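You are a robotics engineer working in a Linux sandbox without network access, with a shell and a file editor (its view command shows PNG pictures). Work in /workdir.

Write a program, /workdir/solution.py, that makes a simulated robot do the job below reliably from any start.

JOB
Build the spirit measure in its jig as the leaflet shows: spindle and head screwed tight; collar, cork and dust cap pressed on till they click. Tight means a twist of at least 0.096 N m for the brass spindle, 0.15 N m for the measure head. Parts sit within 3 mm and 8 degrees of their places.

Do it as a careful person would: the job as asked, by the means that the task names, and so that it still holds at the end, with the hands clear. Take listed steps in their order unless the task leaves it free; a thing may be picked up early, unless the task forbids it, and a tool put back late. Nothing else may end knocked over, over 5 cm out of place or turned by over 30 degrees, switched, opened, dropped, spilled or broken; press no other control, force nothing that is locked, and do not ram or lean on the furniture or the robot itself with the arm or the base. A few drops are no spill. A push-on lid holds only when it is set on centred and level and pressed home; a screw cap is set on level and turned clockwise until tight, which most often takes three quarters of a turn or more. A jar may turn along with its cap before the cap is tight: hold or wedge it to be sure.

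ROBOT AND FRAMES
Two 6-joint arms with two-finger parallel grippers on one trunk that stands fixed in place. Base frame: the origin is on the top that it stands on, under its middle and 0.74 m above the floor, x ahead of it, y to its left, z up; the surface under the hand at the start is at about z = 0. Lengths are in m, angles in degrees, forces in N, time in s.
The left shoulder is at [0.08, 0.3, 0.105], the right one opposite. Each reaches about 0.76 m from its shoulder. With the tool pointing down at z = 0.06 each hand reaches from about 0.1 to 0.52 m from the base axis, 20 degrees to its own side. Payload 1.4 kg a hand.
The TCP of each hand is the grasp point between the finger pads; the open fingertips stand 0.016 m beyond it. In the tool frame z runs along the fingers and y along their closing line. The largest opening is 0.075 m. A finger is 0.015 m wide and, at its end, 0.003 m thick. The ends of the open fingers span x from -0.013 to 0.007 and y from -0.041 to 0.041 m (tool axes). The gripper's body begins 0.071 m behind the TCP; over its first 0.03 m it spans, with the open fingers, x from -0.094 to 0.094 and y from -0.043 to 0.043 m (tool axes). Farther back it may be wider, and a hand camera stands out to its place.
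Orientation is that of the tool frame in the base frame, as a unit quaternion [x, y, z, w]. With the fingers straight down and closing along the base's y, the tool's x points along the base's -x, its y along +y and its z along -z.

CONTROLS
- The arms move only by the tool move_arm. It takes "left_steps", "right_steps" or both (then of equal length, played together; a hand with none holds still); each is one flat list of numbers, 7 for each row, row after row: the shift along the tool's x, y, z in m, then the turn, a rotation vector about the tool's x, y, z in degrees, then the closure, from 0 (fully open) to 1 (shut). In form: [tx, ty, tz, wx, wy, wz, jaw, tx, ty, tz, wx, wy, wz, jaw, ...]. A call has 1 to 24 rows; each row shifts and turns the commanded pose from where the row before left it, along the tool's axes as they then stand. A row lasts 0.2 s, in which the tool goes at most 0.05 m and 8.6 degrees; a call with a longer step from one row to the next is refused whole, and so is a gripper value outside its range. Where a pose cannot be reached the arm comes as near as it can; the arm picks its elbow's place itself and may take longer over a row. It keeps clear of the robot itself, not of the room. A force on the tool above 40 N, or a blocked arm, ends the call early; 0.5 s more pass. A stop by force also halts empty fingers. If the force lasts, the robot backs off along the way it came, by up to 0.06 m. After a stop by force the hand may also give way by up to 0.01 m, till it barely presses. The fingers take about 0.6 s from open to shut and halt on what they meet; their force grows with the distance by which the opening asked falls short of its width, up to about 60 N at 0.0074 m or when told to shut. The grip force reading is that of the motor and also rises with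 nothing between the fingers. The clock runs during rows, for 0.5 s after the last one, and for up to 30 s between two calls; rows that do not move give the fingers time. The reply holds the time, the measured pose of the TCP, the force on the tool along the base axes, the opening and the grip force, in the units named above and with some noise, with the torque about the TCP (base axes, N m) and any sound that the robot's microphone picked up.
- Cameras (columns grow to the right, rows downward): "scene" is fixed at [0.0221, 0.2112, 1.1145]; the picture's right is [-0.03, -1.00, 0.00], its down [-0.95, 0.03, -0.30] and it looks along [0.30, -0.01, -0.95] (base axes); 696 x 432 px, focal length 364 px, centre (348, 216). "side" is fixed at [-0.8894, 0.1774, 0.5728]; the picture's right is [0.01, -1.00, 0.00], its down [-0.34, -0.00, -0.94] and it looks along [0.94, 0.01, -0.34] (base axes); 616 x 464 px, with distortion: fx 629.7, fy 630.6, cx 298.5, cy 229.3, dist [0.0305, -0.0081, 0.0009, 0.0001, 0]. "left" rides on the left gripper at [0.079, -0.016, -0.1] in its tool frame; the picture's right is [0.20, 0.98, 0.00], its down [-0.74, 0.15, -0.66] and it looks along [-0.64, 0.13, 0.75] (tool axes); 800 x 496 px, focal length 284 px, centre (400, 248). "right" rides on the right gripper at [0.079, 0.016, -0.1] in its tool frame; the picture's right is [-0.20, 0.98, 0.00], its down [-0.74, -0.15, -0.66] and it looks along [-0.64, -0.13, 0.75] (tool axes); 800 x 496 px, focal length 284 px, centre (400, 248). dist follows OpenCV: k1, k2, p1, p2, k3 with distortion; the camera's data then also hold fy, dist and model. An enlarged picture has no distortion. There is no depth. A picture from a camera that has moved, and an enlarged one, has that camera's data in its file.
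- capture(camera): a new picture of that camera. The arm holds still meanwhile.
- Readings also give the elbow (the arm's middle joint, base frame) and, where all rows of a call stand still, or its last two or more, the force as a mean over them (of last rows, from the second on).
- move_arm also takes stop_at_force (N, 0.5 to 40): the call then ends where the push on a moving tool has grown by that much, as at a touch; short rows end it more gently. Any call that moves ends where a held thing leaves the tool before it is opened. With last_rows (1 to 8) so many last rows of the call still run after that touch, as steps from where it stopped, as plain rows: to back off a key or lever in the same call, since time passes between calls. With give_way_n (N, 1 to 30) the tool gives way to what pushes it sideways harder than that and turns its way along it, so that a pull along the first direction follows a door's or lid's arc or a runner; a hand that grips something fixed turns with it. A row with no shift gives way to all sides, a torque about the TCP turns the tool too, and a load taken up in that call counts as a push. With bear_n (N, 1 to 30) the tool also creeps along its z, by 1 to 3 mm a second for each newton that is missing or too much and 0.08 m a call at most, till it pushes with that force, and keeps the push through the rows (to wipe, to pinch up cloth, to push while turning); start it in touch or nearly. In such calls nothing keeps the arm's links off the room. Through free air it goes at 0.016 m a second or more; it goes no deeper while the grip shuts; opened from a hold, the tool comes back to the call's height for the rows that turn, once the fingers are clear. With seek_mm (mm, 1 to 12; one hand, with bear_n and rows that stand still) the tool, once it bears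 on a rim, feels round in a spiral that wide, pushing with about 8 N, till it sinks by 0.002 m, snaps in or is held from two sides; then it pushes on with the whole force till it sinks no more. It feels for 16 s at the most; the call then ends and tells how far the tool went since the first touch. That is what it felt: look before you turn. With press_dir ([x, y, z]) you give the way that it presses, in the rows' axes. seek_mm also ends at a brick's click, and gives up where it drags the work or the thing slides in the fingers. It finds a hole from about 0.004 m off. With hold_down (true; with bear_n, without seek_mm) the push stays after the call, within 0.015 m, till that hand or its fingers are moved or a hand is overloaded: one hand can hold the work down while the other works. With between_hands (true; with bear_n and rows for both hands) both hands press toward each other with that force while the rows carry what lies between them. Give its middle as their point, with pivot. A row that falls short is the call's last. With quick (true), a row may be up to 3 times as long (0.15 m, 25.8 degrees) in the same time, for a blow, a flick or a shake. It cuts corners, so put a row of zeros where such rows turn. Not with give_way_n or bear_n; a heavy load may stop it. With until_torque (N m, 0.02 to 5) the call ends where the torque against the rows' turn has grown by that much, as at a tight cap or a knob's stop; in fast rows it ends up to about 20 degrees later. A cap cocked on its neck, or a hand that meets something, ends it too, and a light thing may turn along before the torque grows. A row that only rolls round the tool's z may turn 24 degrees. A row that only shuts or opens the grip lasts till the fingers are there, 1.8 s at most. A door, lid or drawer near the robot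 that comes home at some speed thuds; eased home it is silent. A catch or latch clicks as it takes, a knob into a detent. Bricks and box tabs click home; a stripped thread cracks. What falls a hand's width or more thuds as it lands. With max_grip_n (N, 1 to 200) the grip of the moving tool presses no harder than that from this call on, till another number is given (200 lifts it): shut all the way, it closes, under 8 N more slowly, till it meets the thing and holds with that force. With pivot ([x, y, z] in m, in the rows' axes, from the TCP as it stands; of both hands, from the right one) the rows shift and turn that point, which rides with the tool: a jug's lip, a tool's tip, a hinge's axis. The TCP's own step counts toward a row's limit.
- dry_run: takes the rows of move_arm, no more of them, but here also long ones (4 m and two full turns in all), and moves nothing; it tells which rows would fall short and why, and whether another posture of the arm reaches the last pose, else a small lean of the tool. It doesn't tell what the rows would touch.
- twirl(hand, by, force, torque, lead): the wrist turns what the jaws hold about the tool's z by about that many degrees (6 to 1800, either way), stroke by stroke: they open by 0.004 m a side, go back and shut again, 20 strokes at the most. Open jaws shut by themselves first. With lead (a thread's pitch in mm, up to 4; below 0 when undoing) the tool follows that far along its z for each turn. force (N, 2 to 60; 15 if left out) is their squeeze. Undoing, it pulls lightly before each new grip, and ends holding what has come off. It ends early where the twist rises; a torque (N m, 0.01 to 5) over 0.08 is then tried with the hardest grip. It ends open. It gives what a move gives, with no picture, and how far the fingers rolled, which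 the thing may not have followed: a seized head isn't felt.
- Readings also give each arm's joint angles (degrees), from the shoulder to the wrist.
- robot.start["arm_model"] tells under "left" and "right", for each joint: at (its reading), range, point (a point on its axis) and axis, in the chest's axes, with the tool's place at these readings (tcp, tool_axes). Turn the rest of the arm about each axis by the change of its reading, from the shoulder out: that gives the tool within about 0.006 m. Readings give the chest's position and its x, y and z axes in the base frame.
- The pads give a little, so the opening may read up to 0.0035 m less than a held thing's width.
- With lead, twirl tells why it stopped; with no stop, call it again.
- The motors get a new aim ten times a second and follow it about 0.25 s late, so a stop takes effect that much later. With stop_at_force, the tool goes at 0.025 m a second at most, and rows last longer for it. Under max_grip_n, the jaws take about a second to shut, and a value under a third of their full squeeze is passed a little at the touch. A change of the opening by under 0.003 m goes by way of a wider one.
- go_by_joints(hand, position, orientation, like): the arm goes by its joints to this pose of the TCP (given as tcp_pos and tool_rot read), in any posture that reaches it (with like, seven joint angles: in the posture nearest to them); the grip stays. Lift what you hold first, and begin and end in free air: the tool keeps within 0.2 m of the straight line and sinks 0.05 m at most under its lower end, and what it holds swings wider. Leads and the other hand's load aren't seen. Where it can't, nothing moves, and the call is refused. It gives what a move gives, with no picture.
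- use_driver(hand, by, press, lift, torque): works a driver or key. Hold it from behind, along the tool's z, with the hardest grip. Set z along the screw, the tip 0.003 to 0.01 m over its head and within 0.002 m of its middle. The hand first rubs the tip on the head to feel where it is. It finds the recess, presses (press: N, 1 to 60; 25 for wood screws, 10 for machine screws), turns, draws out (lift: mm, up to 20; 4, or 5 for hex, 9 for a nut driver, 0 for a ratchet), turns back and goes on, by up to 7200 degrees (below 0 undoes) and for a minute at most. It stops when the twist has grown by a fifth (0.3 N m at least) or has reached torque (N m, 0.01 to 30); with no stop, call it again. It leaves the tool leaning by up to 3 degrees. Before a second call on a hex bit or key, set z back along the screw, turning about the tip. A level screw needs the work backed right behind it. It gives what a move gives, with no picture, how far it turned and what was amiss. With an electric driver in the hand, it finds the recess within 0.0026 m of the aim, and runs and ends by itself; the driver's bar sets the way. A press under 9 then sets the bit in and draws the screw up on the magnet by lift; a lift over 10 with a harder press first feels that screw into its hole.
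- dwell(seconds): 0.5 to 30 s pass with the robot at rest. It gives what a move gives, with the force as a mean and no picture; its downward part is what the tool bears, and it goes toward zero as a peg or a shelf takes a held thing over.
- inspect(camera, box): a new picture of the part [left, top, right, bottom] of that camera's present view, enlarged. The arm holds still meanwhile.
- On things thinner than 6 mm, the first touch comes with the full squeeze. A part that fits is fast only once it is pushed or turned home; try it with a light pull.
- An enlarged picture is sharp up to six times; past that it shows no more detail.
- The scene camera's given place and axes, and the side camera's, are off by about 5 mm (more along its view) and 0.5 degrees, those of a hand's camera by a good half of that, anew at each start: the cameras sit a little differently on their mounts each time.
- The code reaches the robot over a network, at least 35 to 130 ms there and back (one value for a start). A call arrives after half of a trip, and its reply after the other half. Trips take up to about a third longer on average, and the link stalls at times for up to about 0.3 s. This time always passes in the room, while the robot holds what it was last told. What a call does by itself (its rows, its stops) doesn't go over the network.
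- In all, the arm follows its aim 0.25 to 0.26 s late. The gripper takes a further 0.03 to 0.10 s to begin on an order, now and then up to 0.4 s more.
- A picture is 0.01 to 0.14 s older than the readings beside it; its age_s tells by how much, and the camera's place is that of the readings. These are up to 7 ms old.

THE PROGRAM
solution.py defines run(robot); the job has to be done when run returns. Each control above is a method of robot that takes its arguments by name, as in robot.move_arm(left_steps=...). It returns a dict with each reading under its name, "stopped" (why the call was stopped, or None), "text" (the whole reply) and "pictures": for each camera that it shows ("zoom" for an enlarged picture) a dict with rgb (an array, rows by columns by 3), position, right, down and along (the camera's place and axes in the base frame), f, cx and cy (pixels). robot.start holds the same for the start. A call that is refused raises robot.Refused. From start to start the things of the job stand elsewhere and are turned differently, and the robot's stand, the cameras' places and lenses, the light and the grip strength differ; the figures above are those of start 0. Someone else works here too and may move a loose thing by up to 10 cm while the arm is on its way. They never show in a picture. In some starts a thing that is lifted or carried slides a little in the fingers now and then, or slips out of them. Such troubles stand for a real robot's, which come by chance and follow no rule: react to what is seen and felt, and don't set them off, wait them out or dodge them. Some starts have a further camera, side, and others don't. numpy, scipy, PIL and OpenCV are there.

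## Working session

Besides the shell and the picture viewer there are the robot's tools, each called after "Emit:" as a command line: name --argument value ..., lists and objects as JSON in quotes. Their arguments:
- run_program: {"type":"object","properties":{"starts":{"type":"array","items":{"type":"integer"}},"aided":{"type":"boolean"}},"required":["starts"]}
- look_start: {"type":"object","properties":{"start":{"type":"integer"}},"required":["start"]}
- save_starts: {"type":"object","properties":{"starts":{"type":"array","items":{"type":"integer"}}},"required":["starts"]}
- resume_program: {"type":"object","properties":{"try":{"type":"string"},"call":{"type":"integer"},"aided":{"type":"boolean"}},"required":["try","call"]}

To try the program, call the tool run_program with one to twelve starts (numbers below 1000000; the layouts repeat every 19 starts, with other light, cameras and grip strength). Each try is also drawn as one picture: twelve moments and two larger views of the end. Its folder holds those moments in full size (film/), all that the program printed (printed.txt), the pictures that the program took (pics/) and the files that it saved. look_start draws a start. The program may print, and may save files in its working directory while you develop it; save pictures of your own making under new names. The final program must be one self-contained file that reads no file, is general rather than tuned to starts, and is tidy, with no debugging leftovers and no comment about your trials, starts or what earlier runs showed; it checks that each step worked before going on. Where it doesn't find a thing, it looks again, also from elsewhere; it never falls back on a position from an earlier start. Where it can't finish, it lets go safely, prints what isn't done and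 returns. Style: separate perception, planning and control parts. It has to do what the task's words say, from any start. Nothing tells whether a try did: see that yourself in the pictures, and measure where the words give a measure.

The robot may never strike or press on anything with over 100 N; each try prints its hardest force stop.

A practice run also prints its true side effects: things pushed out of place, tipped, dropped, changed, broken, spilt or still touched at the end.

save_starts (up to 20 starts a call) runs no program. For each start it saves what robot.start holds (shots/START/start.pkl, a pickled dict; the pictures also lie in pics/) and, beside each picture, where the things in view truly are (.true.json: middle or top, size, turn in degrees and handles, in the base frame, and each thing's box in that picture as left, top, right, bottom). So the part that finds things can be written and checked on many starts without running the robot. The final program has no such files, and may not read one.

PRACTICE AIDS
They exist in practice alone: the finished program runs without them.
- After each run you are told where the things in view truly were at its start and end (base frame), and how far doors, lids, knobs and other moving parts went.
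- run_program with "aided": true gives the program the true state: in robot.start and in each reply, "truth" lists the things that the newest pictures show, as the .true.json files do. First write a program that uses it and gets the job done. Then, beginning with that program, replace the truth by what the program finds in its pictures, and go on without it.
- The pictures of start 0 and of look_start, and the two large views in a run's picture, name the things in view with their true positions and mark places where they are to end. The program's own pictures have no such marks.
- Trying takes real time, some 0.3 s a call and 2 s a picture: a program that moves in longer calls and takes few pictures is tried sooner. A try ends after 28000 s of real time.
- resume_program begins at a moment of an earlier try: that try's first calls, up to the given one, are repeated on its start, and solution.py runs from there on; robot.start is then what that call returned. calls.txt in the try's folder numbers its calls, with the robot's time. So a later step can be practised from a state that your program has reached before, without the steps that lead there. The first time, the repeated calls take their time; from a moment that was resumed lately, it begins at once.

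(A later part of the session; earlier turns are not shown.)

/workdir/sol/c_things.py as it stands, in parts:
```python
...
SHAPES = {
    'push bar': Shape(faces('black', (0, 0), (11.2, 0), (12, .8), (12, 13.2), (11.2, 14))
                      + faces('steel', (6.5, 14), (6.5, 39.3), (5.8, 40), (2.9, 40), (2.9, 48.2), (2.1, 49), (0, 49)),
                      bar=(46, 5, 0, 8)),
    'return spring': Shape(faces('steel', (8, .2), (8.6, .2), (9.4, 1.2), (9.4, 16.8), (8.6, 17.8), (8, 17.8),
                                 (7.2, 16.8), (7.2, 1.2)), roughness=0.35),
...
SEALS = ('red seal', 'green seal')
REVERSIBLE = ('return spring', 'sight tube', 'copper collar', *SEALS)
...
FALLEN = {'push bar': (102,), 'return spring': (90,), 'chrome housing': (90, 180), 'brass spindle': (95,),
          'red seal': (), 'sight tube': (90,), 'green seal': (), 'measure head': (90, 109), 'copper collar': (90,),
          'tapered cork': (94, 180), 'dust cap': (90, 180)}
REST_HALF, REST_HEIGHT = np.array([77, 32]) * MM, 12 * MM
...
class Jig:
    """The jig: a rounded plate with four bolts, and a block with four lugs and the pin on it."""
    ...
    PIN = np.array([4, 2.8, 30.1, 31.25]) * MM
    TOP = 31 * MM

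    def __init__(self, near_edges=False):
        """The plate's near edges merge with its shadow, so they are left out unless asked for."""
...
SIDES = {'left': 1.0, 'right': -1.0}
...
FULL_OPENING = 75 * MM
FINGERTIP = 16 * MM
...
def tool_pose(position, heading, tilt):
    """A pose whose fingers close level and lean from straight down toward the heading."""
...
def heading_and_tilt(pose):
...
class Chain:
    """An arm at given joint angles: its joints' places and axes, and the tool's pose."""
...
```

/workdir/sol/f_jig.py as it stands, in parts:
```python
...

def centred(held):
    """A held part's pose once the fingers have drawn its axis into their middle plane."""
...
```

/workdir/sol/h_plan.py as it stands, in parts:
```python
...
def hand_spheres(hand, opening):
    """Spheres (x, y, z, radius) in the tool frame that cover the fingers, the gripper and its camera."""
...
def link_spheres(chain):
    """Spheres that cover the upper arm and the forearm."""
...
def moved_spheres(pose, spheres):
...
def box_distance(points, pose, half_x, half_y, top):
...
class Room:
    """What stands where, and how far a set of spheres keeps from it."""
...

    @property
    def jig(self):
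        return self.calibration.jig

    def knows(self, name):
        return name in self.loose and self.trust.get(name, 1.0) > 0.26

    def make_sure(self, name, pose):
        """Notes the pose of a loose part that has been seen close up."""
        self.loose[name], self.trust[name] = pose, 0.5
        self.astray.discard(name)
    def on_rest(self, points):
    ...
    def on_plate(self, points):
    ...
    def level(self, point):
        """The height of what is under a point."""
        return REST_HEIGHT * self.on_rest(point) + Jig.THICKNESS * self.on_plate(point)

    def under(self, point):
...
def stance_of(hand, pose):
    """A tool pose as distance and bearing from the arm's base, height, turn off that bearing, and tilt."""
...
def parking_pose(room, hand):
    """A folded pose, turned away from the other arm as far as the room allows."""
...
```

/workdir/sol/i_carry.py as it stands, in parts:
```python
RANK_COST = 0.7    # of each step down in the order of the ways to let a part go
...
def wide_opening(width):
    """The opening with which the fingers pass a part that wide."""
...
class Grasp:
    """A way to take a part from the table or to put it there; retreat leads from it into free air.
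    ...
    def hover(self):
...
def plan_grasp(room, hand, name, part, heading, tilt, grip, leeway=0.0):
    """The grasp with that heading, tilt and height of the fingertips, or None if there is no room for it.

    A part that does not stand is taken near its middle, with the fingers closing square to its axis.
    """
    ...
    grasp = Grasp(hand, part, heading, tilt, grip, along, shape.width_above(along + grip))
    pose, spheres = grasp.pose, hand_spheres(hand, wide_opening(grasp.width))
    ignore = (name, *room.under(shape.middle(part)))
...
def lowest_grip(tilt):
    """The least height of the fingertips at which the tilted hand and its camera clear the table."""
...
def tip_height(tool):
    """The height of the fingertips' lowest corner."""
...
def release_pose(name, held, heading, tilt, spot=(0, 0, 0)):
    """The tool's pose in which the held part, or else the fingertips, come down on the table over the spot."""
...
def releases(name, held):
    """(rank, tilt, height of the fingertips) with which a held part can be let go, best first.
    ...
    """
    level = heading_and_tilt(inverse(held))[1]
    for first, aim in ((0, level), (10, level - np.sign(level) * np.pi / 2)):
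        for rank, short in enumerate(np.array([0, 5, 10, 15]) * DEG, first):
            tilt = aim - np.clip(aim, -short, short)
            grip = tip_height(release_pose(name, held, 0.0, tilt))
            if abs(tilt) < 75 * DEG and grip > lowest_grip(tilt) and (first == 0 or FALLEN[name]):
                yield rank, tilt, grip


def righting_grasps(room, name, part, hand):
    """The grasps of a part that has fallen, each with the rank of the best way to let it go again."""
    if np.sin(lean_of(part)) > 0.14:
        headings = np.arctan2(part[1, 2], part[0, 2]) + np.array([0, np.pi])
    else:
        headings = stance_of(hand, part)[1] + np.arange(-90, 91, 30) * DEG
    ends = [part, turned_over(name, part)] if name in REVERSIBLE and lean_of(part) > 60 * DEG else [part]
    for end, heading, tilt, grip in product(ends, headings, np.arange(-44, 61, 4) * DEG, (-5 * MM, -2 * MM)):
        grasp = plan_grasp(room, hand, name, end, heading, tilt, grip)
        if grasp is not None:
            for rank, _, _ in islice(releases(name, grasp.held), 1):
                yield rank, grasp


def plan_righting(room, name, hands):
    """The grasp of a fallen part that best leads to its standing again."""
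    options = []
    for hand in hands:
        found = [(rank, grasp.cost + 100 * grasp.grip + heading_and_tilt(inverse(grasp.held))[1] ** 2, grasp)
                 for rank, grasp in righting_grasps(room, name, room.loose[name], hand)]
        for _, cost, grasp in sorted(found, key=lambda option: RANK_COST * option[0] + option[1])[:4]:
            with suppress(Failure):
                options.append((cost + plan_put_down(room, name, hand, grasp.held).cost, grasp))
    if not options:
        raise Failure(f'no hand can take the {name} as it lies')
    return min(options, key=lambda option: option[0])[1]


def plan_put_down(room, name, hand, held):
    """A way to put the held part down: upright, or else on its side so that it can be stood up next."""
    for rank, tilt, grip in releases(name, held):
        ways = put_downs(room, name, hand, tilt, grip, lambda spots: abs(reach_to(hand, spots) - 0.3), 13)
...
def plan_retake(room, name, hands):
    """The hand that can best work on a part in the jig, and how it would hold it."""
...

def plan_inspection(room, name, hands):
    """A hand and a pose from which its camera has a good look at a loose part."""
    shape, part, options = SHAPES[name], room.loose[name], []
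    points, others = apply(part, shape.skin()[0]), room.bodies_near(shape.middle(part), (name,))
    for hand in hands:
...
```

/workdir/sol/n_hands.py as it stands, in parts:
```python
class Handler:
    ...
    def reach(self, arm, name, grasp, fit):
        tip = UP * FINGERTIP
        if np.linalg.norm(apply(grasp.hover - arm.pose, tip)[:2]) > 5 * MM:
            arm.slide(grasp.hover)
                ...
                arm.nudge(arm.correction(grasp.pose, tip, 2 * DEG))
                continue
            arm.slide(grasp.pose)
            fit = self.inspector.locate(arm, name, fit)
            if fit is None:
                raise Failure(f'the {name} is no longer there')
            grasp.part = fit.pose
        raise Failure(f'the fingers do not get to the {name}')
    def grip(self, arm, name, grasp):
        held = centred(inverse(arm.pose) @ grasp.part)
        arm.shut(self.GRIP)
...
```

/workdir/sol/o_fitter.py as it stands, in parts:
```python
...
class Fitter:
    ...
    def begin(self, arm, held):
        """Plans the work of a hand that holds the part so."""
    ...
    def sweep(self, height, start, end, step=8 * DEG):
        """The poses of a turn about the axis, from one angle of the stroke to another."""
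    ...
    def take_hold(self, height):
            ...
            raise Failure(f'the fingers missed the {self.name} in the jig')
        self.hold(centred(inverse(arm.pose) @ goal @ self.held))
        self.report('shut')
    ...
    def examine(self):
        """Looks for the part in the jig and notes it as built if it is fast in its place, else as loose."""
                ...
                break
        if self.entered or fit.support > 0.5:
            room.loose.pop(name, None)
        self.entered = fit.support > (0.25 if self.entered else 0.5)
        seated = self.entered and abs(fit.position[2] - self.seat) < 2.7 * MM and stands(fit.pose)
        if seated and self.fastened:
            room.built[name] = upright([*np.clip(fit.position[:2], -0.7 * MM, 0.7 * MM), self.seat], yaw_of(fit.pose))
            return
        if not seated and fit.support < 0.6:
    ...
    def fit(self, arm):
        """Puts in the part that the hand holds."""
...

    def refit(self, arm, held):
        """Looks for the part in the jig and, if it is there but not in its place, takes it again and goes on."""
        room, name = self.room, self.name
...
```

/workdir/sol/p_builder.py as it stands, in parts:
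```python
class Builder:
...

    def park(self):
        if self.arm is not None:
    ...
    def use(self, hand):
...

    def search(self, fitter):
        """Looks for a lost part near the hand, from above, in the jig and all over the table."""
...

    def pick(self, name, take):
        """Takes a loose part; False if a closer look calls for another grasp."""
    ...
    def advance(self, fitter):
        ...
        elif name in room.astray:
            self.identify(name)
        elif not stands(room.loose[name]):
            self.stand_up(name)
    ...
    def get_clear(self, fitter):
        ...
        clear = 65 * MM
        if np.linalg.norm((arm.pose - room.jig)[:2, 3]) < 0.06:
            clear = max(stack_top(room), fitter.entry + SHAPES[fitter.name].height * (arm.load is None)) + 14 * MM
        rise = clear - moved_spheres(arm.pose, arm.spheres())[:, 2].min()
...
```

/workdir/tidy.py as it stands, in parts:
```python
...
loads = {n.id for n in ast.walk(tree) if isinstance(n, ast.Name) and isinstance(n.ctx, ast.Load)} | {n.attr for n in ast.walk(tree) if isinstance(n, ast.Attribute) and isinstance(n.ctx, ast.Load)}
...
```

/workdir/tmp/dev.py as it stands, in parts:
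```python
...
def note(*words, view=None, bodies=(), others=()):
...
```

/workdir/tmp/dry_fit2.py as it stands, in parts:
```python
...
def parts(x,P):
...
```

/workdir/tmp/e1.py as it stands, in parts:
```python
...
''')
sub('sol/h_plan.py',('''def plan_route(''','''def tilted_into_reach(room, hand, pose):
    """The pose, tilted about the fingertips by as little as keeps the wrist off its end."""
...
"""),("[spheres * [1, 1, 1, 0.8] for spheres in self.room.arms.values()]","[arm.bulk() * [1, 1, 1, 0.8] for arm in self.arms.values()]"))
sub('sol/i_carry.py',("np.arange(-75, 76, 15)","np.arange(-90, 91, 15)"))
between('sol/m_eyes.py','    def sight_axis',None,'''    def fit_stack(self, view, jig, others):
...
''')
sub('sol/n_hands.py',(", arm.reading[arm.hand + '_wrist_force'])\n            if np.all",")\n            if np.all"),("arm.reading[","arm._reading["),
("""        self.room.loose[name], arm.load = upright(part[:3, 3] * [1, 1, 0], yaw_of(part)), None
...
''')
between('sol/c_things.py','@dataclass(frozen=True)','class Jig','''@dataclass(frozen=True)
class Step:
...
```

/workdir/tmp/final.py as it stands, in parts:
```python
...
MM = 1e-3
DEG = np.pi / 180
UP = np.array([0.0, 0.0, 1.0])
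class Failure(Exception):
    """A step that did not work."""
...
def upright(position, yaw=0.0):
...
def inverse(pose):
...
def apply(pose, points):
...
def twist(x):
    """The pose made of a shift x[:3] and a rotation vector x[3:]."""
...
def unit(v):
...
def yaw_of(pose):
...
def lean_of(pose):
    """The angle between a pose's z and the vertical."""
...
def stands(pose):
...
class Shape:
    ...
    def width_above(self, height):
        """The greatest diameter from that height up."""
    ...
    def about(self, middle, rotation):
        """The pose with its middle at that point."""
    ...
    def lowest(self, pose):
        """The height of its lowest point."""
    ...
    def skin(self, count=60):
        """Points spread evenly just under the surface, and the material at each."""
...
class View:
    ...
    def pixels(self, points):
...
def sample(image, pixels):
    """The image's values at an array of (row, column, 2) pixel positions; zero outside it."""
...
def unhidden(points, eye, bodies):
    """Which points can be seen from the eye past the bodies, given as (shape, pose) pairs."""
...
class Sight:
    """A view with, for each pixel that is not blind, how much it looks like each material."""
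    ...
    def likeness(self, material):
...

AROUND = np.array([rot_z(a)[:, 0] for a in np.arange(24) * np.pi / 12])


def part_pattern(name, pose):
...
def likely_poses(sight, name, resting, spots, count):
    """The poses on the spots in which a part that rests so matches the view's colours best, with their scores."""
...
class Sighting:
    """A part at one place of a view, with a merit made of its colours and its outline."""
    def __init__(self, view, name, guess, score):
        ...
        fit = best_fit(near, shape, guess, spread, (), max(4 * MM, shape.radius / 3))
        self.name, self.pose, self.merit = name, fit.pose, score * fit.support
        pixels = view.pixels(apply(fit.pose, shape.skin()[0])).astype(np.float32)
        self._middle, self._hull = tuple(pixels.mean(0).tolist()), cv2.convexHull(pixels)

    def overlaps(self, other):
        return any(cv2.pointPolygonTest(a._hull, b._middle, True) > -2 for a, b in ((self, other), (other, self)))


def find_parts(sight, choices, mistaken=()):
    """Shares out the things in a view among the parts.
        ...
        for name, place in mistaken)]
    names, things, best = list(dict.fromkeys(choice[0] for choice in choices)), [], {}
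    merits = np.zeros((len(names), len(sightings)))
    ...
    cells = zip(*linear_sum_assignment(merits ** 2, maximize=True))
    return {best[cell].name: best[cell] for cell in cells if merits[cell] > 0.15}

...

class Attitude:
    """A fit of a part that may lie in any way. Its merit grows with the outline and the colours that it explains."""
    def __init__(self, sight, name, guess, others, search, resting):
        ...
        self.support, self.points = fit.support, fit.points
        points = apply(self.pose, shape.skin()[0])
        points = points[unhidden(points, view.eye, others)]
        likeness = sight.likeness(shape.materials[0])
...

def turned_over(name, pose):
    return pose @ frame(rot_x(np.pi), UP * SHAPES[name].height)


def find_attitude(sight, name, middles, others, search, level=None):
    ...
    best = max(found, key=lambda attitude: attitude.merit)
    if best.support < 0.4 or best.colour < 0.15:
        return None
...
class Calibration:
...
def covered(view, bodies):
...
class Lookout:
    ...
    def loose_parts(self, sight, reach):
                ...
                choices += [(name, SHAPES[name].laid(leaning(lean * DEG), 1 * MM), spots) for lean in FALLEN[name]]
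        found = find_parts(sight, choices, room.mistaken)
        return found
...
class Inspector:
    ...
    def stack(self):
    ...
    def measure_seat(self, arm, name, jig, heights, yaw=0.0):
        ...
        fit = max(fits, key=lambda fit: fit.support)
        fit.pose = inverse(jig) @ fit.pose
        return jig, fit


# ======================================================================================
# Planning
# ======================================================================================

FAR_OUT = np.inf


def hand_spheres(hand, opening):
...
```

View /workdir/tmp/a.png

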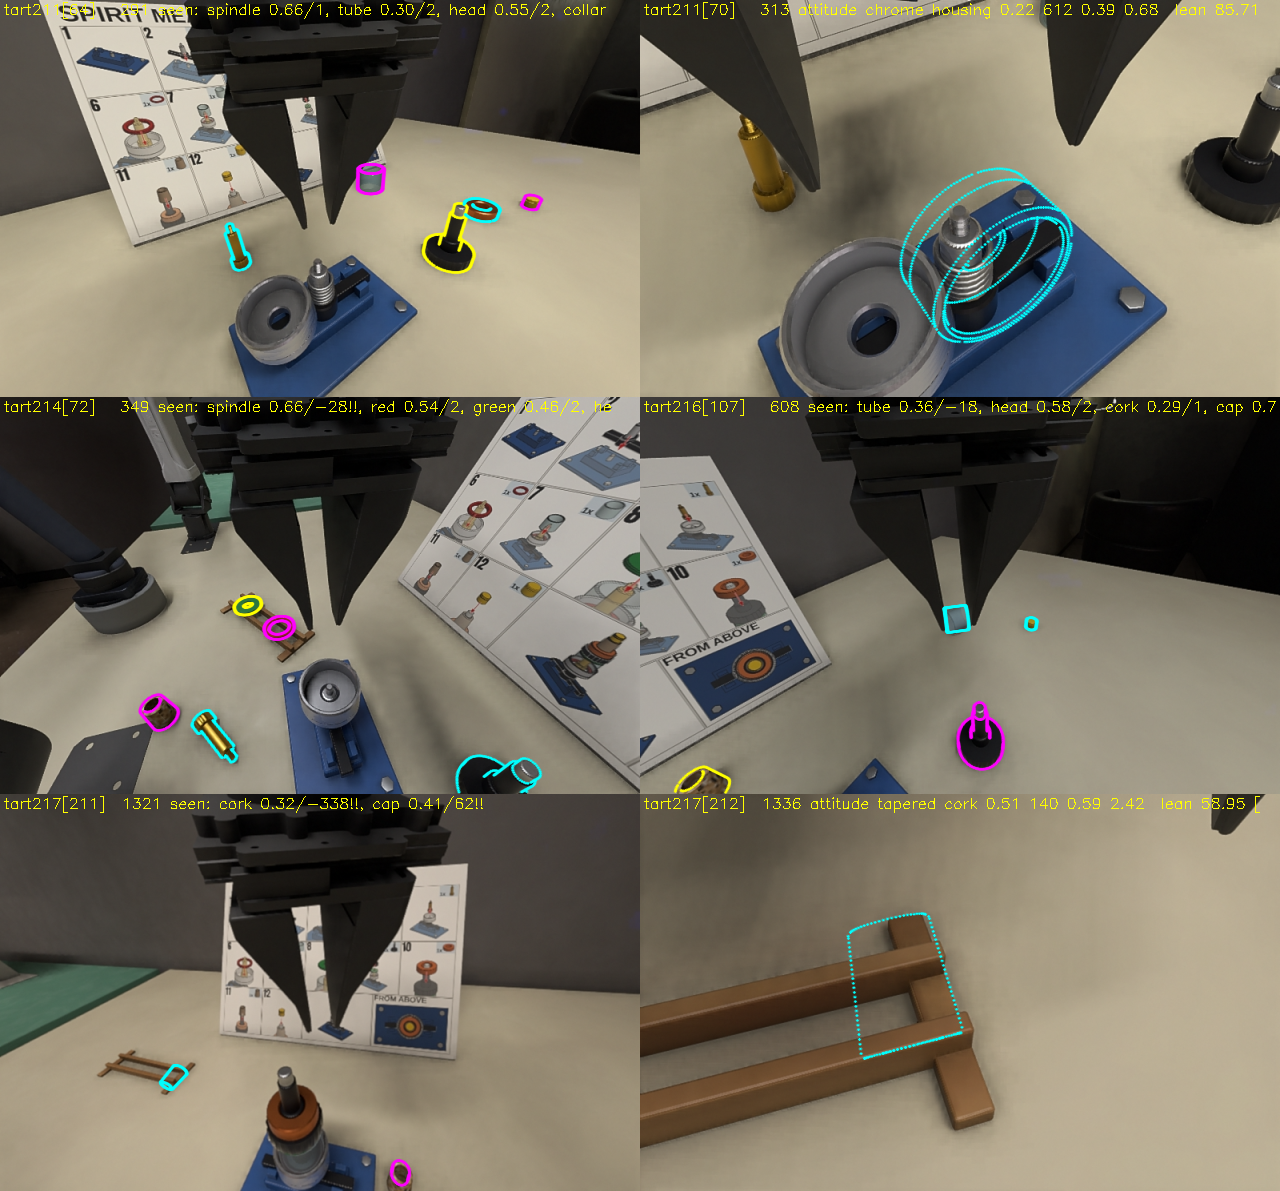

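```bash
cd /workdir && cp -r sol tmp/sol_030 && cat > tmp/edit.py <<'E'
exec(open('/workdir/tmp/sub.py').read())
# ---- perception
between('sol/f_jig.py', "def centred(held):", None, '''def held_by_ends(held):
    return abs(held[1, 2]) > 0.7


def centred(shape, held):
    """A held part's pose once the fingers have drawn it into their middle and square to them."""
    axis = unit(held[:3, 2] * ([0, 1, 0] if held_by_ends(held) else [1, 0, 1]))
    turn = twist(np.r_[np.zeros(3), np.cross(held[:3, 2], axis)])
    return shape.about(shape.middle(held) * [1, 0, 1], turn[:3, :3] @ held[:3, :3])
''')
sub('sol/n_hands.py', "centred(inverse(arm.pose) @ grasp.part)", "centred(SHAPES[name], inverse(arm.pose) @ grasp.part)")
sub('sol/o_fitter.py', "centred(inverse(arm.pose) @ goal @ self.held)", "centred(SHAPES[self.name], inverse(arm.pose) @ goal @ self.held)")
between('sol/f_parts.py', "def find_parts(", "    names, things, best =", '''def find_parts(sight, choices, doubtful):
    """Shares out the things in a view among the parts.

    choices lists (name, resting pose, spots). Where doubtful(name, place) holds, only a clear sighting counts.
    """
    sightings = [Sighting(sight.view, name, pose, score) for name, resting, spots in choices
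                 for pose, score in likely_poses(sight, name, resting, spots, 4)]
    sightings = [sighting for sighting in sightings
                 if sighting.merit > CLEAR_MERIT or not doubtful(sighting.name, sighting.middle)]
''')
sub('sol/f_parts.py', "        self.name, self.pose, self.merit = name, fit.pose, score * fit.support\n",
    "        self.name, self.pose, self.middle, self.merit = name, fit.pose, shape.middle(fit.pose), score * fit.support\n")
sub('sol/f_parts.py', "self._middle, self._hull =", "self._pixel, self._hull =")
sub('sol/f_parts.py', "b._middle", "b._pixel")
sub('sol/f_parts.py', "merits[cell] > 0.15}", "merits[cell] > FAINT_MERIT}")
sub('sol/f_parts.py', "np.arange(24) * np.pi / 12])\n", "np.arange(24) * np.pi / 12])\nFAINT_MERIT, FAIR_MERIT, CLEAR_MERIT = 0.15, 0.26, 0.45\n")
between('sol/f_parts.py', "        points = apply(self.pose, shape.skin()[0])\n        points = points[unhidden", "\n\ndef turned_over", '''        self.colour = colour_share(sight, shape, self.pose, others)
        sunk = min(shape.lowest(self.pose), 0) / (12 * MM)
        plausible = 1.5 if resting else np.exp(-sunk ** 2)
        self.merit = self.support ** 2 * np.sqrt(fit.points) * (0.2 + self.colour) * plausible
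''')
sub('sol/f_parts.py', "class Attitude:", '''def colour_share(sight, shape, pose, others):
    """How much a part's place in a view looks like its material."""
    points = apply(pose, shape.skin()[0])
    points = points[unhidden(points, sight.view.eye, others)]
    if len(points) < 8:
        return 0.0
    return sample(sight.likeness(shape.materials[0]), sight.view.pixels(points)[None]).mean()


class Attitude:''')
sub('sol/f_parts.py', "    if best.support < 0.4 or best.colour < 0.15:", "    if best.support < 0.4 or best.colour < 0.15 or best.merit < 3.3:")
sub('sol/g_survey.py', "find_parts(sight, choices, room.mistaken)", "find_parts(sight, choices, room.doubtful)")
sub('sol/g_views.py', '''        fit.pose = inverse(jig) @ fit.pose
        return jig, fit
''', '''        fit.pose = inverse(jig) @ fit.pose
        return jig, fit

    def shows_colour(self, arm, name, jig, pose):
        """Whether a part's colour shows at that pose in the jig."""
        view = arm.look(part_corners(name, jig @ pose), 30 * MM)
        sight = Sight(view, covered(view, finger_pieces(arm)))
        share = colour_share(sight, SHAPES[name], jig @ pose, [arm.fingers, (self.stack(), jig)])
        note('colour', name, share, view=view, bodies=[(SHAPES[name], jig @ pose)])
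        return share > 0.3
''')
# ---- room
between('sol/h_plan.py', "    def knows(self, name):", "    def make_sure(", '''    def knows(self, name, merit=FAIR_MERIT):
        return name in self.loose and self.trust.get(name, 1.0) > merit

    def doubtful(self, name, point):
        """Whether a part has been sought there in vain, or the wood of the seal rest may pass for it."""
        by_rest = self.rest is not None and box_distance(point, self.rest, *REST_HALF, 1) < 12 * MM
        return (by_rest and name not in SEALS) or any(
            name == other and np.linalg.norm(point - place) < 20 * MM for other, place in self.mistaken)

''')
sub('sol/h_plan.py', "self.loose[name], self.trust[name] = pose, 0.5", "self.loose[name], self.trust[name] = pose, CLEAR_MERIT + 0.05")
sub('sol/h_plan.py', '''        return REST_HEIGHT * self.on_rest(point) + Jig.THICKNESS * self.on_plate(point)
''', '''        if box_distance(point, self.jig, *Jig.BLOCK[:2], 1) < 0:
            return Jig.LUG_Z[1]
        return REST_HEIGHT * self.on_rest(point) + Jig.THICKNESS * self.on_plate(point)
''')
# ---- grasps of lying parts
between('sol/i_carry.py', "    A part that does not stand is taken near", "    pose, spheres = grasp.pose", '''    A part that does not stand is taken near its middle, or by its ends if the fingers close along its axis.
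    """
    shape, by_ends = SHAPES[name], held_by_ends(inverse(tool_pose(np.zeros(3), heading, tilt)) @ part)
    along = 0.0 if stands(part) else (0.5 if by_ends else 0.55) * shape.height
    if not stands(part):
        grip = max(grip, 1.5 * MM - apply(part, UP * along)[2])
    grasp = Grasp(hand, part, heading, tilt, grip, along, shape.height if by_ends else shape.width_above(along + grip))
''')
between('sol/i_carry.py', "    level = heading_and_tilt(inverse(held))[1]\n    for first, aim", "def plan_put_down(", '''    level = heading_and_tilt(inverse(held))[1]
    if held_by_ends(held):
        tilts = dict(enumerate(np.array([0, 20, 40]) * DEG, 15))
    else:
        aims = {0: level, 10: level - np.sign(level) * np.pi / 2} if FALLEN[name] else {0: level}
        tilts = {first + k: aim - np.clip(aim, -short, short)
                 for first, aim in aims.items() for k, short in enumerate(np.array([0, 5, 10, 15]) * DEG)}
    for rank, tilt in tilts.items():
        grip = tip_height(release_pose(name, held, 0.0, tilt))
        if abs(tilt) < 75 * DEG and grip > lowest_grip(tilt):
            yield rank, tilt, grip


def righting_headings(name, part, hand, thorough):
    """The headings for taking a fallen part. A thorough search also takes it aslant or by its ends."""
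    shape, axis = SHAPES[name], part[:3, 2]
    if abs(axis[2]) > np.cos(20 * DEG):
        return stance_of(hand, part)[1] + np.arange(-90, 91, 15 if thorough else 30) * DEG
    by_ends = thorough and abs(axis[2]) < 0.5 and shape.bar is None and wide_opening(shape.height) < FULL_OPENING
    turns = np.add.outer(np.arange(0, 360, 90 if by_ends else 180), [0, -20, 20] if thorough else [0])
    return np.arctan2(axis[1], axis[0]) + turns.ravel() * DEG


def righting_grasps(room, name, part, hand, thorough=False):
    """The grasps of a part that has fallen, each with the rank of the best way to let it go again."""
    ends = [part, turned_over(name, part)] if name in REVERSIBLE and lean_of(part) > 60 * DEG else [part]
    headings, tilts = righting_headings(name, part, hand, thorough), np.arange(-44, 73 if thorough else 61, 4) * DEG
    for end, heading, tilt, grip in product(ends, headings, tilts, (-5 * MM, -2 * MM, 2 * MM)[:2 + thorough]):
        grasp = plan_grasp(room, hand, name, end, heading, tilt, grip, room.LEEWAY * thorough)
        if grasp is not None:
            for rank, _, _ in islice(releases(name, centred(SHAPES[name], grasp.held)), 1):
                yield rank, grasp


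def righting_cost(grasp):
    """Grows as a fallen part is taken high, aslant, or with the tool far from its axis."""
    aslant = min(abs(grasp.held[1, 2]), np.hypot(*grasp.held[::2, 2]))
    level = 0.0 if held_by_ends(grasp.held) else heading_and_tilt(inverse(grasp.held))[1]
    return grasp.cost + 100 * grasp.grip + 3 * aslant + level ** 2


def plan_righting(room, name, hands):
    """The grasp of a fallen part that best leads to its standing again."""
    for thorough in (False, True):
        options = []
        for hand in hands:
            found = list(righting_grasps(room, name, room.loose[name], hand, thorough))
            for _, grasp in sorted(found, key=lambda option: RANK_COST * option[0] + righting_cost(option[1]))[:4]:
                with suppress(Failure):
                    put = plan_put_down(room, name, hand, centred(SHAPES[name], grasp.held))
                    options.append((righting_cost(grasp) + put.cost, grasp))
        if options:
            return min(options, key=lambda option: option[0])[1]
    raise Failure(f'no hand can take the {name} as it lies')


''')
sub('sol/i_carry.py', '''def plan_inspection(room, name, hands):
    """A hand and a pose from which its camera has a good look at a loose part."""
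    shape, part, options = SHAPES[name], room.loose[name], []
''', '''def plan_inspection(room, name, part, hands):
    """A hand and a pose from which its camera has a good look at a part that lies so."""
    shape, options = SHAPES[name], []
''')
# ---- control
sub('sol/n_hands.py', '''        tip = UP * FINGERTIP
        if np.linalg.norm(apply(grasp.hover''', '''        tip, slides = UP * FINGERTIP, 0
        if np.linalg.norm(apply(grasp.hover''')
sub('sol/n_hands.py', '''                continue
            arm.slide(grasp.pose)
''', '''                continue
            slides += 1
            if slides > 3:
                break
            arm.slide(grasp.pose)
''')
sub('sol/o_fitter.py', '''        if self.entered or fit.support > 0.5:
            room.loose.pop(name, None)
        self.entered = fit.support > (0.25 if self.entered else 0.5)
''', '''        if self.entered:
            room.loose.pop(name, None)
            self.entered = fit.support > 0.25
        else:
            self.entered = fit.support > 0.5 and self.inspector.shows_colour(self.arm, name, self.jig, fit.pose)
''')
sub('sol/o_fitter.py', '''        if seated and self.fastened:
''', '''        if seated and self.fastened:
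            room.loose.pop(name, None)
''')
sub('sol/o_fitter.py', '''    def refit(self, arm, held):
''', '''    def look_for(self, arm, held):
        """Looks whether a lost part has fallen onto the stack."""
        self.begin(arm, held)
        arm.set_opening(FULL_OPENING)
        self.hover(self.straightest)
        self.examine()

    def refit(self, arm, held):
''')
between('sol/p_builder.py', "    def search(self, fitter):", "    def pick(", '''    def look_from_above(self, _):
        self.park()
        self.lookout.survey(self.lookout.scene_sight(3))

    def look_in_jig(self, fitter):
        hand, held = plan_retake(self.room, fitter.name, self.hands)
        fitter.look_for(self.use(hand), held)

    def look_on_jig(self, fitter):
        for ledge in Jig.LEDGES:
            with suppress(Failure):
                self.identify(fitter.name, self.room.jig @ upright(ledge))
                return

    def look_everywhere(self, fitter):
        self.sweep([fitter.name])

    def search(self, fitter):
        """Looks for a lost part in one way after another, first where it most likely is."""
        name, room = fitter.name, self.room
        room.astray.add(name)
        looks = [self.look_from_above, self.look_in_jig, self.look_on_jig, self.look_everywhere]
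        if self.arm is not None:
            self.lookout.look_around(self.arm)
            if not room.knows(name, CLEAR_MERIT):
                room.loose.pop(name, None)
            if self.over_jig:
                looks[:2] = self.look_in_jig, self.look_from_above
        for look in looks:
            if name not in room.built and not room.knows(name):
                with suppress(Failure):
                    look(fitter)

    def identify(self, name, guess):
        """Has a close look at how a part lies that may be at about that pose."""
        room, middle = self.room, SHAPES[name].middle(guess)
        room.loose[name] = guess
        try:
            hand, pose = plan_inspection(room, name, guess, self.hands)
            self.use(hand).set_opening(FULL_OPENING)
            self.arm.travel(pose)
            part = self.inspector.identify(self.arm, name, [middle], 20 * MM, room.level(middle))
        finally:
            del room.loose[name]
        if part is None:
            room.mistaken.append((name, middle))
            raise Failure(f'the {name} is not where it was seen')
        room.make_sure(name, upright(part[:3, 3], yaw_of(part)) if stands(part) else part)

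''')
sub('sol/p_builder.py', "            self.identify(name)\n", "            self.identify(name, room.loose[name])\n")
sub('sol/p_builder.py', "        if np.linalg.norm((arm.pose - room.jig)[:2, 3]) < 0.06:\n", "        if self.over_jig:\n")
sub('sol/p_builder.py', "    def park(self):", '''    @property
    def over_jig(self):
        return np.linalg.norm((self.arm.pose - self.room.jig)[:2, 3]) < 0.06

    def park(self):''')
sub('sol/c_things.py', "    TOP = 31 * MM\n", "    TOP = 31 * MM\n    LEDGES = np.array([(33, 0, 30), (-33, 0, 30), (0, 30, 6), (0, -30, 6)]) * MM    # where a part can come to rest\n")
E
python tmp/edit.py && python tidy.py tmp/final.py && sed -n '/^def room_of/,/^def /p' tmp/lib.py && cat > tmp/t_right.py <<'E'
exec(open('/workdir/tmp/lib.py').read())
def state(run,k=-1):
    ck=pickle.load(open(f'/workdir/runs/{run}/ck.pkl','rb')); st=pickle.loads(ck[sorted(ck)[k]])
    room=Room(Calibration()); room.calibration.__dict__.update(st['cal']); room.__dict__.update(st['room']); return room
for run,name,idx in (('030_start214','brass spindle',75),('030_start216','sight tube',110),('030_start210','push bar',29)):
    room=state(run,-1 if '210' not in run else 2); room.loose[name]=load(run)[idx]['bodies'][0][1]; t=time.time()
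    for h in SIDES:
        p=parking_pose(room,h); tool=moved_spheres(p,hand_spheres(h,.075))
        room.arms[h]=np.vstack([tool[tool[:,3]>7*MM],link_spheres(Chain(h,room.calibration.motor_joints(h,p,9)))])
    try:
        g=plan_righting(room,name,list(SIDES)); put=plan_put_down(room,name,g.hand,centred(SHAPES[name],g.held))
        print(name,g.hand,'head',g.heading/DEG,'tilt',g.tilt/DEG,'grip',g.grip*1000,'w',g.width,'axis',g.held[:3,2],'cost',g.cost,'put',put.part[:2,3],put.tilt/DEG,put.cost,time.time()-t)
    except Failure as f: print(f,room.loose[name][:3,2:].T,time.time()-t)
E
python tmp/t_right.py
```

```text
unused: []
unused in contains {'margin'}
unused in outline {'eye', 'spacing'}
unused in __init__ {'feature'}
3226 lines
def room_of(run,n=None):
    ck=pickle.load(open('/workdir/runs/%s/ck.pkl'%run,'rb')); n=n or max(ck); st=pickle.loads(ck[n])
    room=Room(Calibration()); room.calibration.__dict__.update(st['cal']); room.__dict__.update(st['room']); return room,st
def why(room,hand,pose,spheres,ignore=()):
brass spindle right head 127.07584122009163 tilt 16.0 grip -5.0 w 0.012 axis [ 0.98  0.   -0.18] cost 3.6277339376076054 put [ 0.29 -0.49] 10.483642093500276 7.000220080694202 7.605748653411865
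sight tube right head 314.03744652482067 tilt 52.0 grip -5.0 w 0.04 axis [ 0.59  0.34 -0.73] cost 0.5093571800741038 put [ 0.16 -0.02] -38.600000332876334 1.7356979348987136 4.266436576843262
no hand can take the push bar as it lies [[-0.69 -0.71 -0.16]
 [ 0.32 -0.27  0.01]] 1.5094685554504395
```

```bash
cd /workdir; ls sol tmp | head -150; cat mk.sh; cat tmp/run_d.py; cat tmp/run_r.py; wc -l sol/*
```

```text
sol:
a_base.py
b_shapes.py
c_things.py
d_edges.py
e_find.py
f_jig.py
f_parts.py
g_calib.py
g_survey.py
g_views.py
h_plan.py
i_carry.py
j_arm.py
m_scout.py
n_hands.py
o_fitter.py
p_builder.py

tmp:
a.png
att_stat.py
b.png
cal1.py
cal2.py
calx.py
caly.pkl
caly.py
coil.py
col1.py
colX.pkl
cols.py
crops.py
dataset.py
dbg.py
det1.py
det2.py
det3.py
det4.py
det5.py
detR_scene.pkl
detR_wide.pkl
dev.py
dev2.py
dims.py
dims2.py
dryB.pkl
dry_an.py
dry_fit.py
dry_fit2.py
dry_fit3.py
dry_fit4.py
e1.py
edit.py
exp1.py
exp2.py
exp3.py
exp4.py
fake.py
fake2.py
final.py
fing.py
fing2.py
fing3.py
fit_test.py
fit_test2.py
fitdims.py
fitkin.py
fixtures.pkl
grid.py
inject.py
inject2.py
j1.py
jigdims.py
jigfits.pkl
jigfits2.pkl
kp.py
lay.py
lay2.py
layouts.pkl
leaf.py
leaf_test.py
lib.py
mem.py
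mkset.py
nv.sh
o1.txt
o2.txt
p1.py
p2.py
plan_test.py
run_a.py
run_b.py
run_c.py
run_d.py
run_dry.py
run_dry2.py
run_e.py
run_f.py
run_r.py
run_t.py
run_u.py
s1.txt
s2.txt
scenes0.png
scenes1.png
scenes2.png
scenes3.png
scenes4.png
scr.sh
scr2.py
sol_023
sol_025
sol_025b
sol_029
sol_030
stress.py
sub.py
t1.py
t2.py
t3.py
t4.py
t_att.py
t_r.py
t_right.py
table_test.py
v1.py
v2.py
z.py
#!/bin/sh
# usage: mk.sh extra files...   builds a development solution.py
cd /workdir; cat sol/[a-y]_*.py tmp/dev.py "$@" > solution.py; python -c "import ast;ast.parse(open('solution.py').read())"

def run(robot):
    robot = Spy(robot)
    try:
        builder = Builder(robot); watch(builder); builder.run()
    finally:
        save()

def run(robot):
    robot = Spy(robot)
    try:
        run, n, names = min(CASES, key=lambda c: abs(c[3] - robot.start['time_s']))[:3]
        builder = restore_builder(robot, run, n); builder.room.__dict__.setdefault('astray', set())
        for name in names:
            note('=====', name); builder.build(name); TRUE(name, True)
        builder.leave()
    except Exception:
        import traceback; note(traceback.format_exc())
    finally:
        save()
CASES = [('025_start93', 191, ['chrome housing'], 288), ('025_start83', 327, ['red seal'], 530)]
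   111 sol/a_base.py
   148 sol/b_shapes.py
   278 sol/c_things.py
   206 sol/d_edges.py
   171 sol/e_find.py
   115 sol/f_jig.py
   126 sol/f_parts.py
    85 sol/g_calib.py
   154 sol/g_survey.py
   121 sol/g_views.py
   354 sol/h_plan.py
   347 sol/i_carry.py
   288 sol/j_arm.py
    61 sol/m_scout.py
    79 sol/n_hands.py
   392 sol/o_fitter.py
   227 sol/p_builder.py
  3263 total
```

```bash
cd /workdir; cat sol/p_builder.py
```

```text
class Builder:
    """Leads through the job: fetches and fits each part in the leaflet's order, and makes good what goes wrong."""
    ATTEMPTS = 24

    def __init__(self, robot):
        self.room = Room(Calibration())
        self.arms = {hand: Arm(robot, hand, self.room) for hand in SIDES}
        self.lookout = Lookout(robot, self.room, self.arms)
        self.inspector = Inspector(self.room)
        self.scout = Scout(self.room, self.arms, self.lookout)
        self.handler = Handler(self.room, self.inspector)
        self.hands = []    # those that know where they are
        self.arm = None    # the one that is not parked

    @property
    def over_jig(self):
        return np.linalg.norm((self.arm.pose - self.room.jig)[:2, 3]) < 0.06

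    def park(self):
        if self.arm is not None:
            self.arm.travel(parking_pose(self.room, self.arm.hand))
            self.room.arms[self.arm.hand], self.arm = self.arm.bulk(), None

    def use(self, hand):
        if self.arm is not self.arms[hand]:
            self.park()
            self.arm = self.arms[hand]
        return self.arm

    def prepare(self):
        """Finds the things on the table and the arms' errors."""
        room, lookout = self.room, self.lookout
        self.scout.find_fixtures()
        for hand in SIDES:
            self.use(hand)
        self.park()
        sight = lookout.scene_sight(3)
        lookout.note_fixtures(sight)
        lookout.survey(sight)
        for hand in sorted(SIDES, key=lambda hand: -reach_to(hand, room.jig[:3, 3])):
            if self.scout.calibrate(self.use(hand)):
                self.hands.insert(0, hand)
        if not self.hands:
            raise Failure('neither hand can make out the jig')
        self.sweep(STEPS)

    def sweep(self, names):
        for hand in self.hands:
            if not all(self.room.knows(name) for name in names):
                self.scout.sweep(self.use(hand), names)

    def refit(self, fitter):
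        hand, held = plan_retake(self.room, fitter.name, self.hands)
        fitter.refit(self.use(hand), held)

    def look_from_above(self, _):
        self.park()
        self.lookout.survey(self.lookout.scene_sight(3))

    def look_in_jig(self, fitter):
        hand, held = plan_retake(self.room, fitter.name, self.hands)
        fitter.look_for(self.use(hand), held)

    def look_on_jig(self, fitter):
        for ledge in Jig.LEDGES:
            with suppress(Failure):
                self.identify(fitter.name, self.room.jig @ upright(ledge))
                return

    def look_everywhere(self, fitter):
        self.sweep([fitter.name])

    def search(self, fitter):
        """Looks for a lost part in one way after another, first where it most likely is."""
        name, room = fitter.name, self.room
        room.astray.add(name)
        looks = [self.look_from_above, self.look_in_jig, self.look_on_jig, self.look_everywhere]
        if self.arm is not None:
            self.lookout.look_around(self.arm)
            if not room.knows(name, CLEAR_MERIT):
                room.loose.pop(name, None)
            if self.over_jig:
                looks[:2] = self.look_in_jig, self.look_from_above
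        for look in looks:
            if name not in room.built and not room.knows(name):
                with suppress(Failure):
                    look(fitter)

    def identify(self, name, guess):
        """Has a close look at how a part lies that may be at about that pose."""
        room, middle = self.room, SHAPES[name].middle(guess)
        room.loose[name] = guess
        try:
            hand, pose = plan_inspection(room, name, guess, self.hands)
            self.use(hand).set_opening(FULL_OPENING)
            self.arm.travel(pose)
            part = self.inspector.identify(self.arm, name, [middle], 20 * MM, room.level(middle))
        finally:
            del room.loose[name]
        if part is None:
            room.mistaken.append((name, middle))
            raise Failure(f'the {name} is not where it was seen')
        room.make_sure(name, upright(part[:3, 3], yaw_of(part)) if stands(part) else part)

    def pick(self, name, take):
        """Takes a loose part; False if a closer look calls for another grasp."""
        room, arm = self.room, self.use(take.hand)
        note('grasp', take.hand, take.tilt / DEG, take.heading / DEG, 'grip', take.grip * 1000)
        arm.set_opening(wide_opening(take.width))
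        room.loose[name] = room.loose[name] if stands(take.part) else take.part
        arm.travel(take.hover)
        self.lookout.look_around(arm)
        if np.linalg.norm((room.loose[name] - take.part)[:3, 3]) > 25 * MM:
            return False
        fit = self.inspector.pinpoint(arm, name)
        take = plan_grasp(room, take.hand, name, fit.pose, take.heading, take.tilt, take.grip, room.LEEWAY)
        if take is not None:
            self.handler.take(arm, name, take, fit)
        return take is not None

    def fetch(self, name):
        """Takes a standing part, by way of a nearer place if need be; True once a hand holds it for the jig."""
        for _ in range(6):
            take, put = self.planned(plan_transfer, name)
            if self.pick(name, take):
                if put is None:
                    return True
                self.handler.put_down(self.arm, name, put)
            if name in self.room.astray:
                return False
        raise Failure(f'the {name} cannot be taken')

    def stand_up(self, name):
        """Takes a fallen part and puts it down upright, or a quarter turn nearer to that."""
        for _ in range(3):
            if self.pick(name, self.planned(plan_righting, name)):
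                self.set_aside(name)
                return
        raise Failure(f'the {name} cannot be taken')

    def planned(self, planner, name):
        """A plan for a loose part. If there is none, the part is sought anew."""
        try:
            return planner(self.room, name, self.hands)
        except Failure:
            del self.room.loose[name]
            raise

    def set_aside(self, name):
        self.room.astray.add(name)
        self.handler.put_down(self.arm, name, plan_put_down(self.room, name, self.arm.hand, self.arm.load[1]))

    def advance(self, fitter):
        """Goes on with a part from wherever it is."""
        name, room = fitter.name, self.room
        if fitter.entered:
            self.refit(fitter)
        elif self.arm is not None and self.arm.load is not None:
            if fitter.failures % 2 == 0 or name in room.astray:
                self.set_aside(name)
            else:
                fitter.fit(self.arm)
        elif name not in room.loose:
            self.search(fitter)
        elif fitter.on_rim:
            self.refit(fitter)
        elif name in room.astray:
            self.identify(name, room.loose[name])
        elif not stands(room.loose[name]):
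            self.stand_up(name)
        elif self.fetch(name):
            fitter.fit(self.arm)

    def get_clear(self, fitter):
        """After a failure the hand rises clear of things. It leaves behind a part that has gone into the jig."""
        arm, room = self.arm, self.room
        if fitter.entered:
            room.loose.setdefault(fitter.name, room.jig @ upright(UP * fitter.entry))
        if arm.load is None or fitter.entered:
            arm.open_to(min(arm.opening + 14 * MM, FULL_OPENING))
        clear = 65 * MM
        if self.over_jig:
            clear = max(stack_top(room), fitter.entry + SHAPES[fitter.name].height * (arm.load is None)) + 14 * MM
        rise = clear - moved_spheres(arm.pose, arm.spheres())[:, 2].min()
        if rise > 0:
            arm.withdraw(UP * rise)

    def build(self, name):
        fitter = Fitter(self.room, self.inspector, name)
        for _ in range(self.ATTEMPTS):
            try:
                self.advance(fitter)
            except Failure as failure:
                note('FAILURE', name, failure); TROUBLE(name, failure)
                print(f'{name}: {failure}; trying again')
                fitter.failures += 1
                if self.arm is not None:
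                    with suppress(Failure):
                        self.get_clear(fitter)
            if name in self.room.built:
                return
        raise Failure(f'the {name} could not be fitted')

    def leave(self):
        """Puts down what is still held and takes the hand away."""
        if self.arm is not None and self.arm.load is not None:
            with suppress(Exception):
                self.set_aside(next(name for name in STEPS if name not in self.room.built))
        for _ in range(3):
            with suppress(Exception):
                self.park()

    def run(self):
        try:
            self.prepare()
            for name in STEPS:
                note('=====', name); CHECKPOINT(name)
                self.build(name)
                TRUE(name, True)
        except Exception as trouble:
            import traceback; note(traceback.format_exc())  #dev
            print(f'Stopping: {trouble}.')
        self.leave()
        undone = [name for name in STEPS if name not in self.room.built]
        print('Not fitted: ' + ', '.join(undone) + '.' if undone else 'The spirit measure is built.')
```

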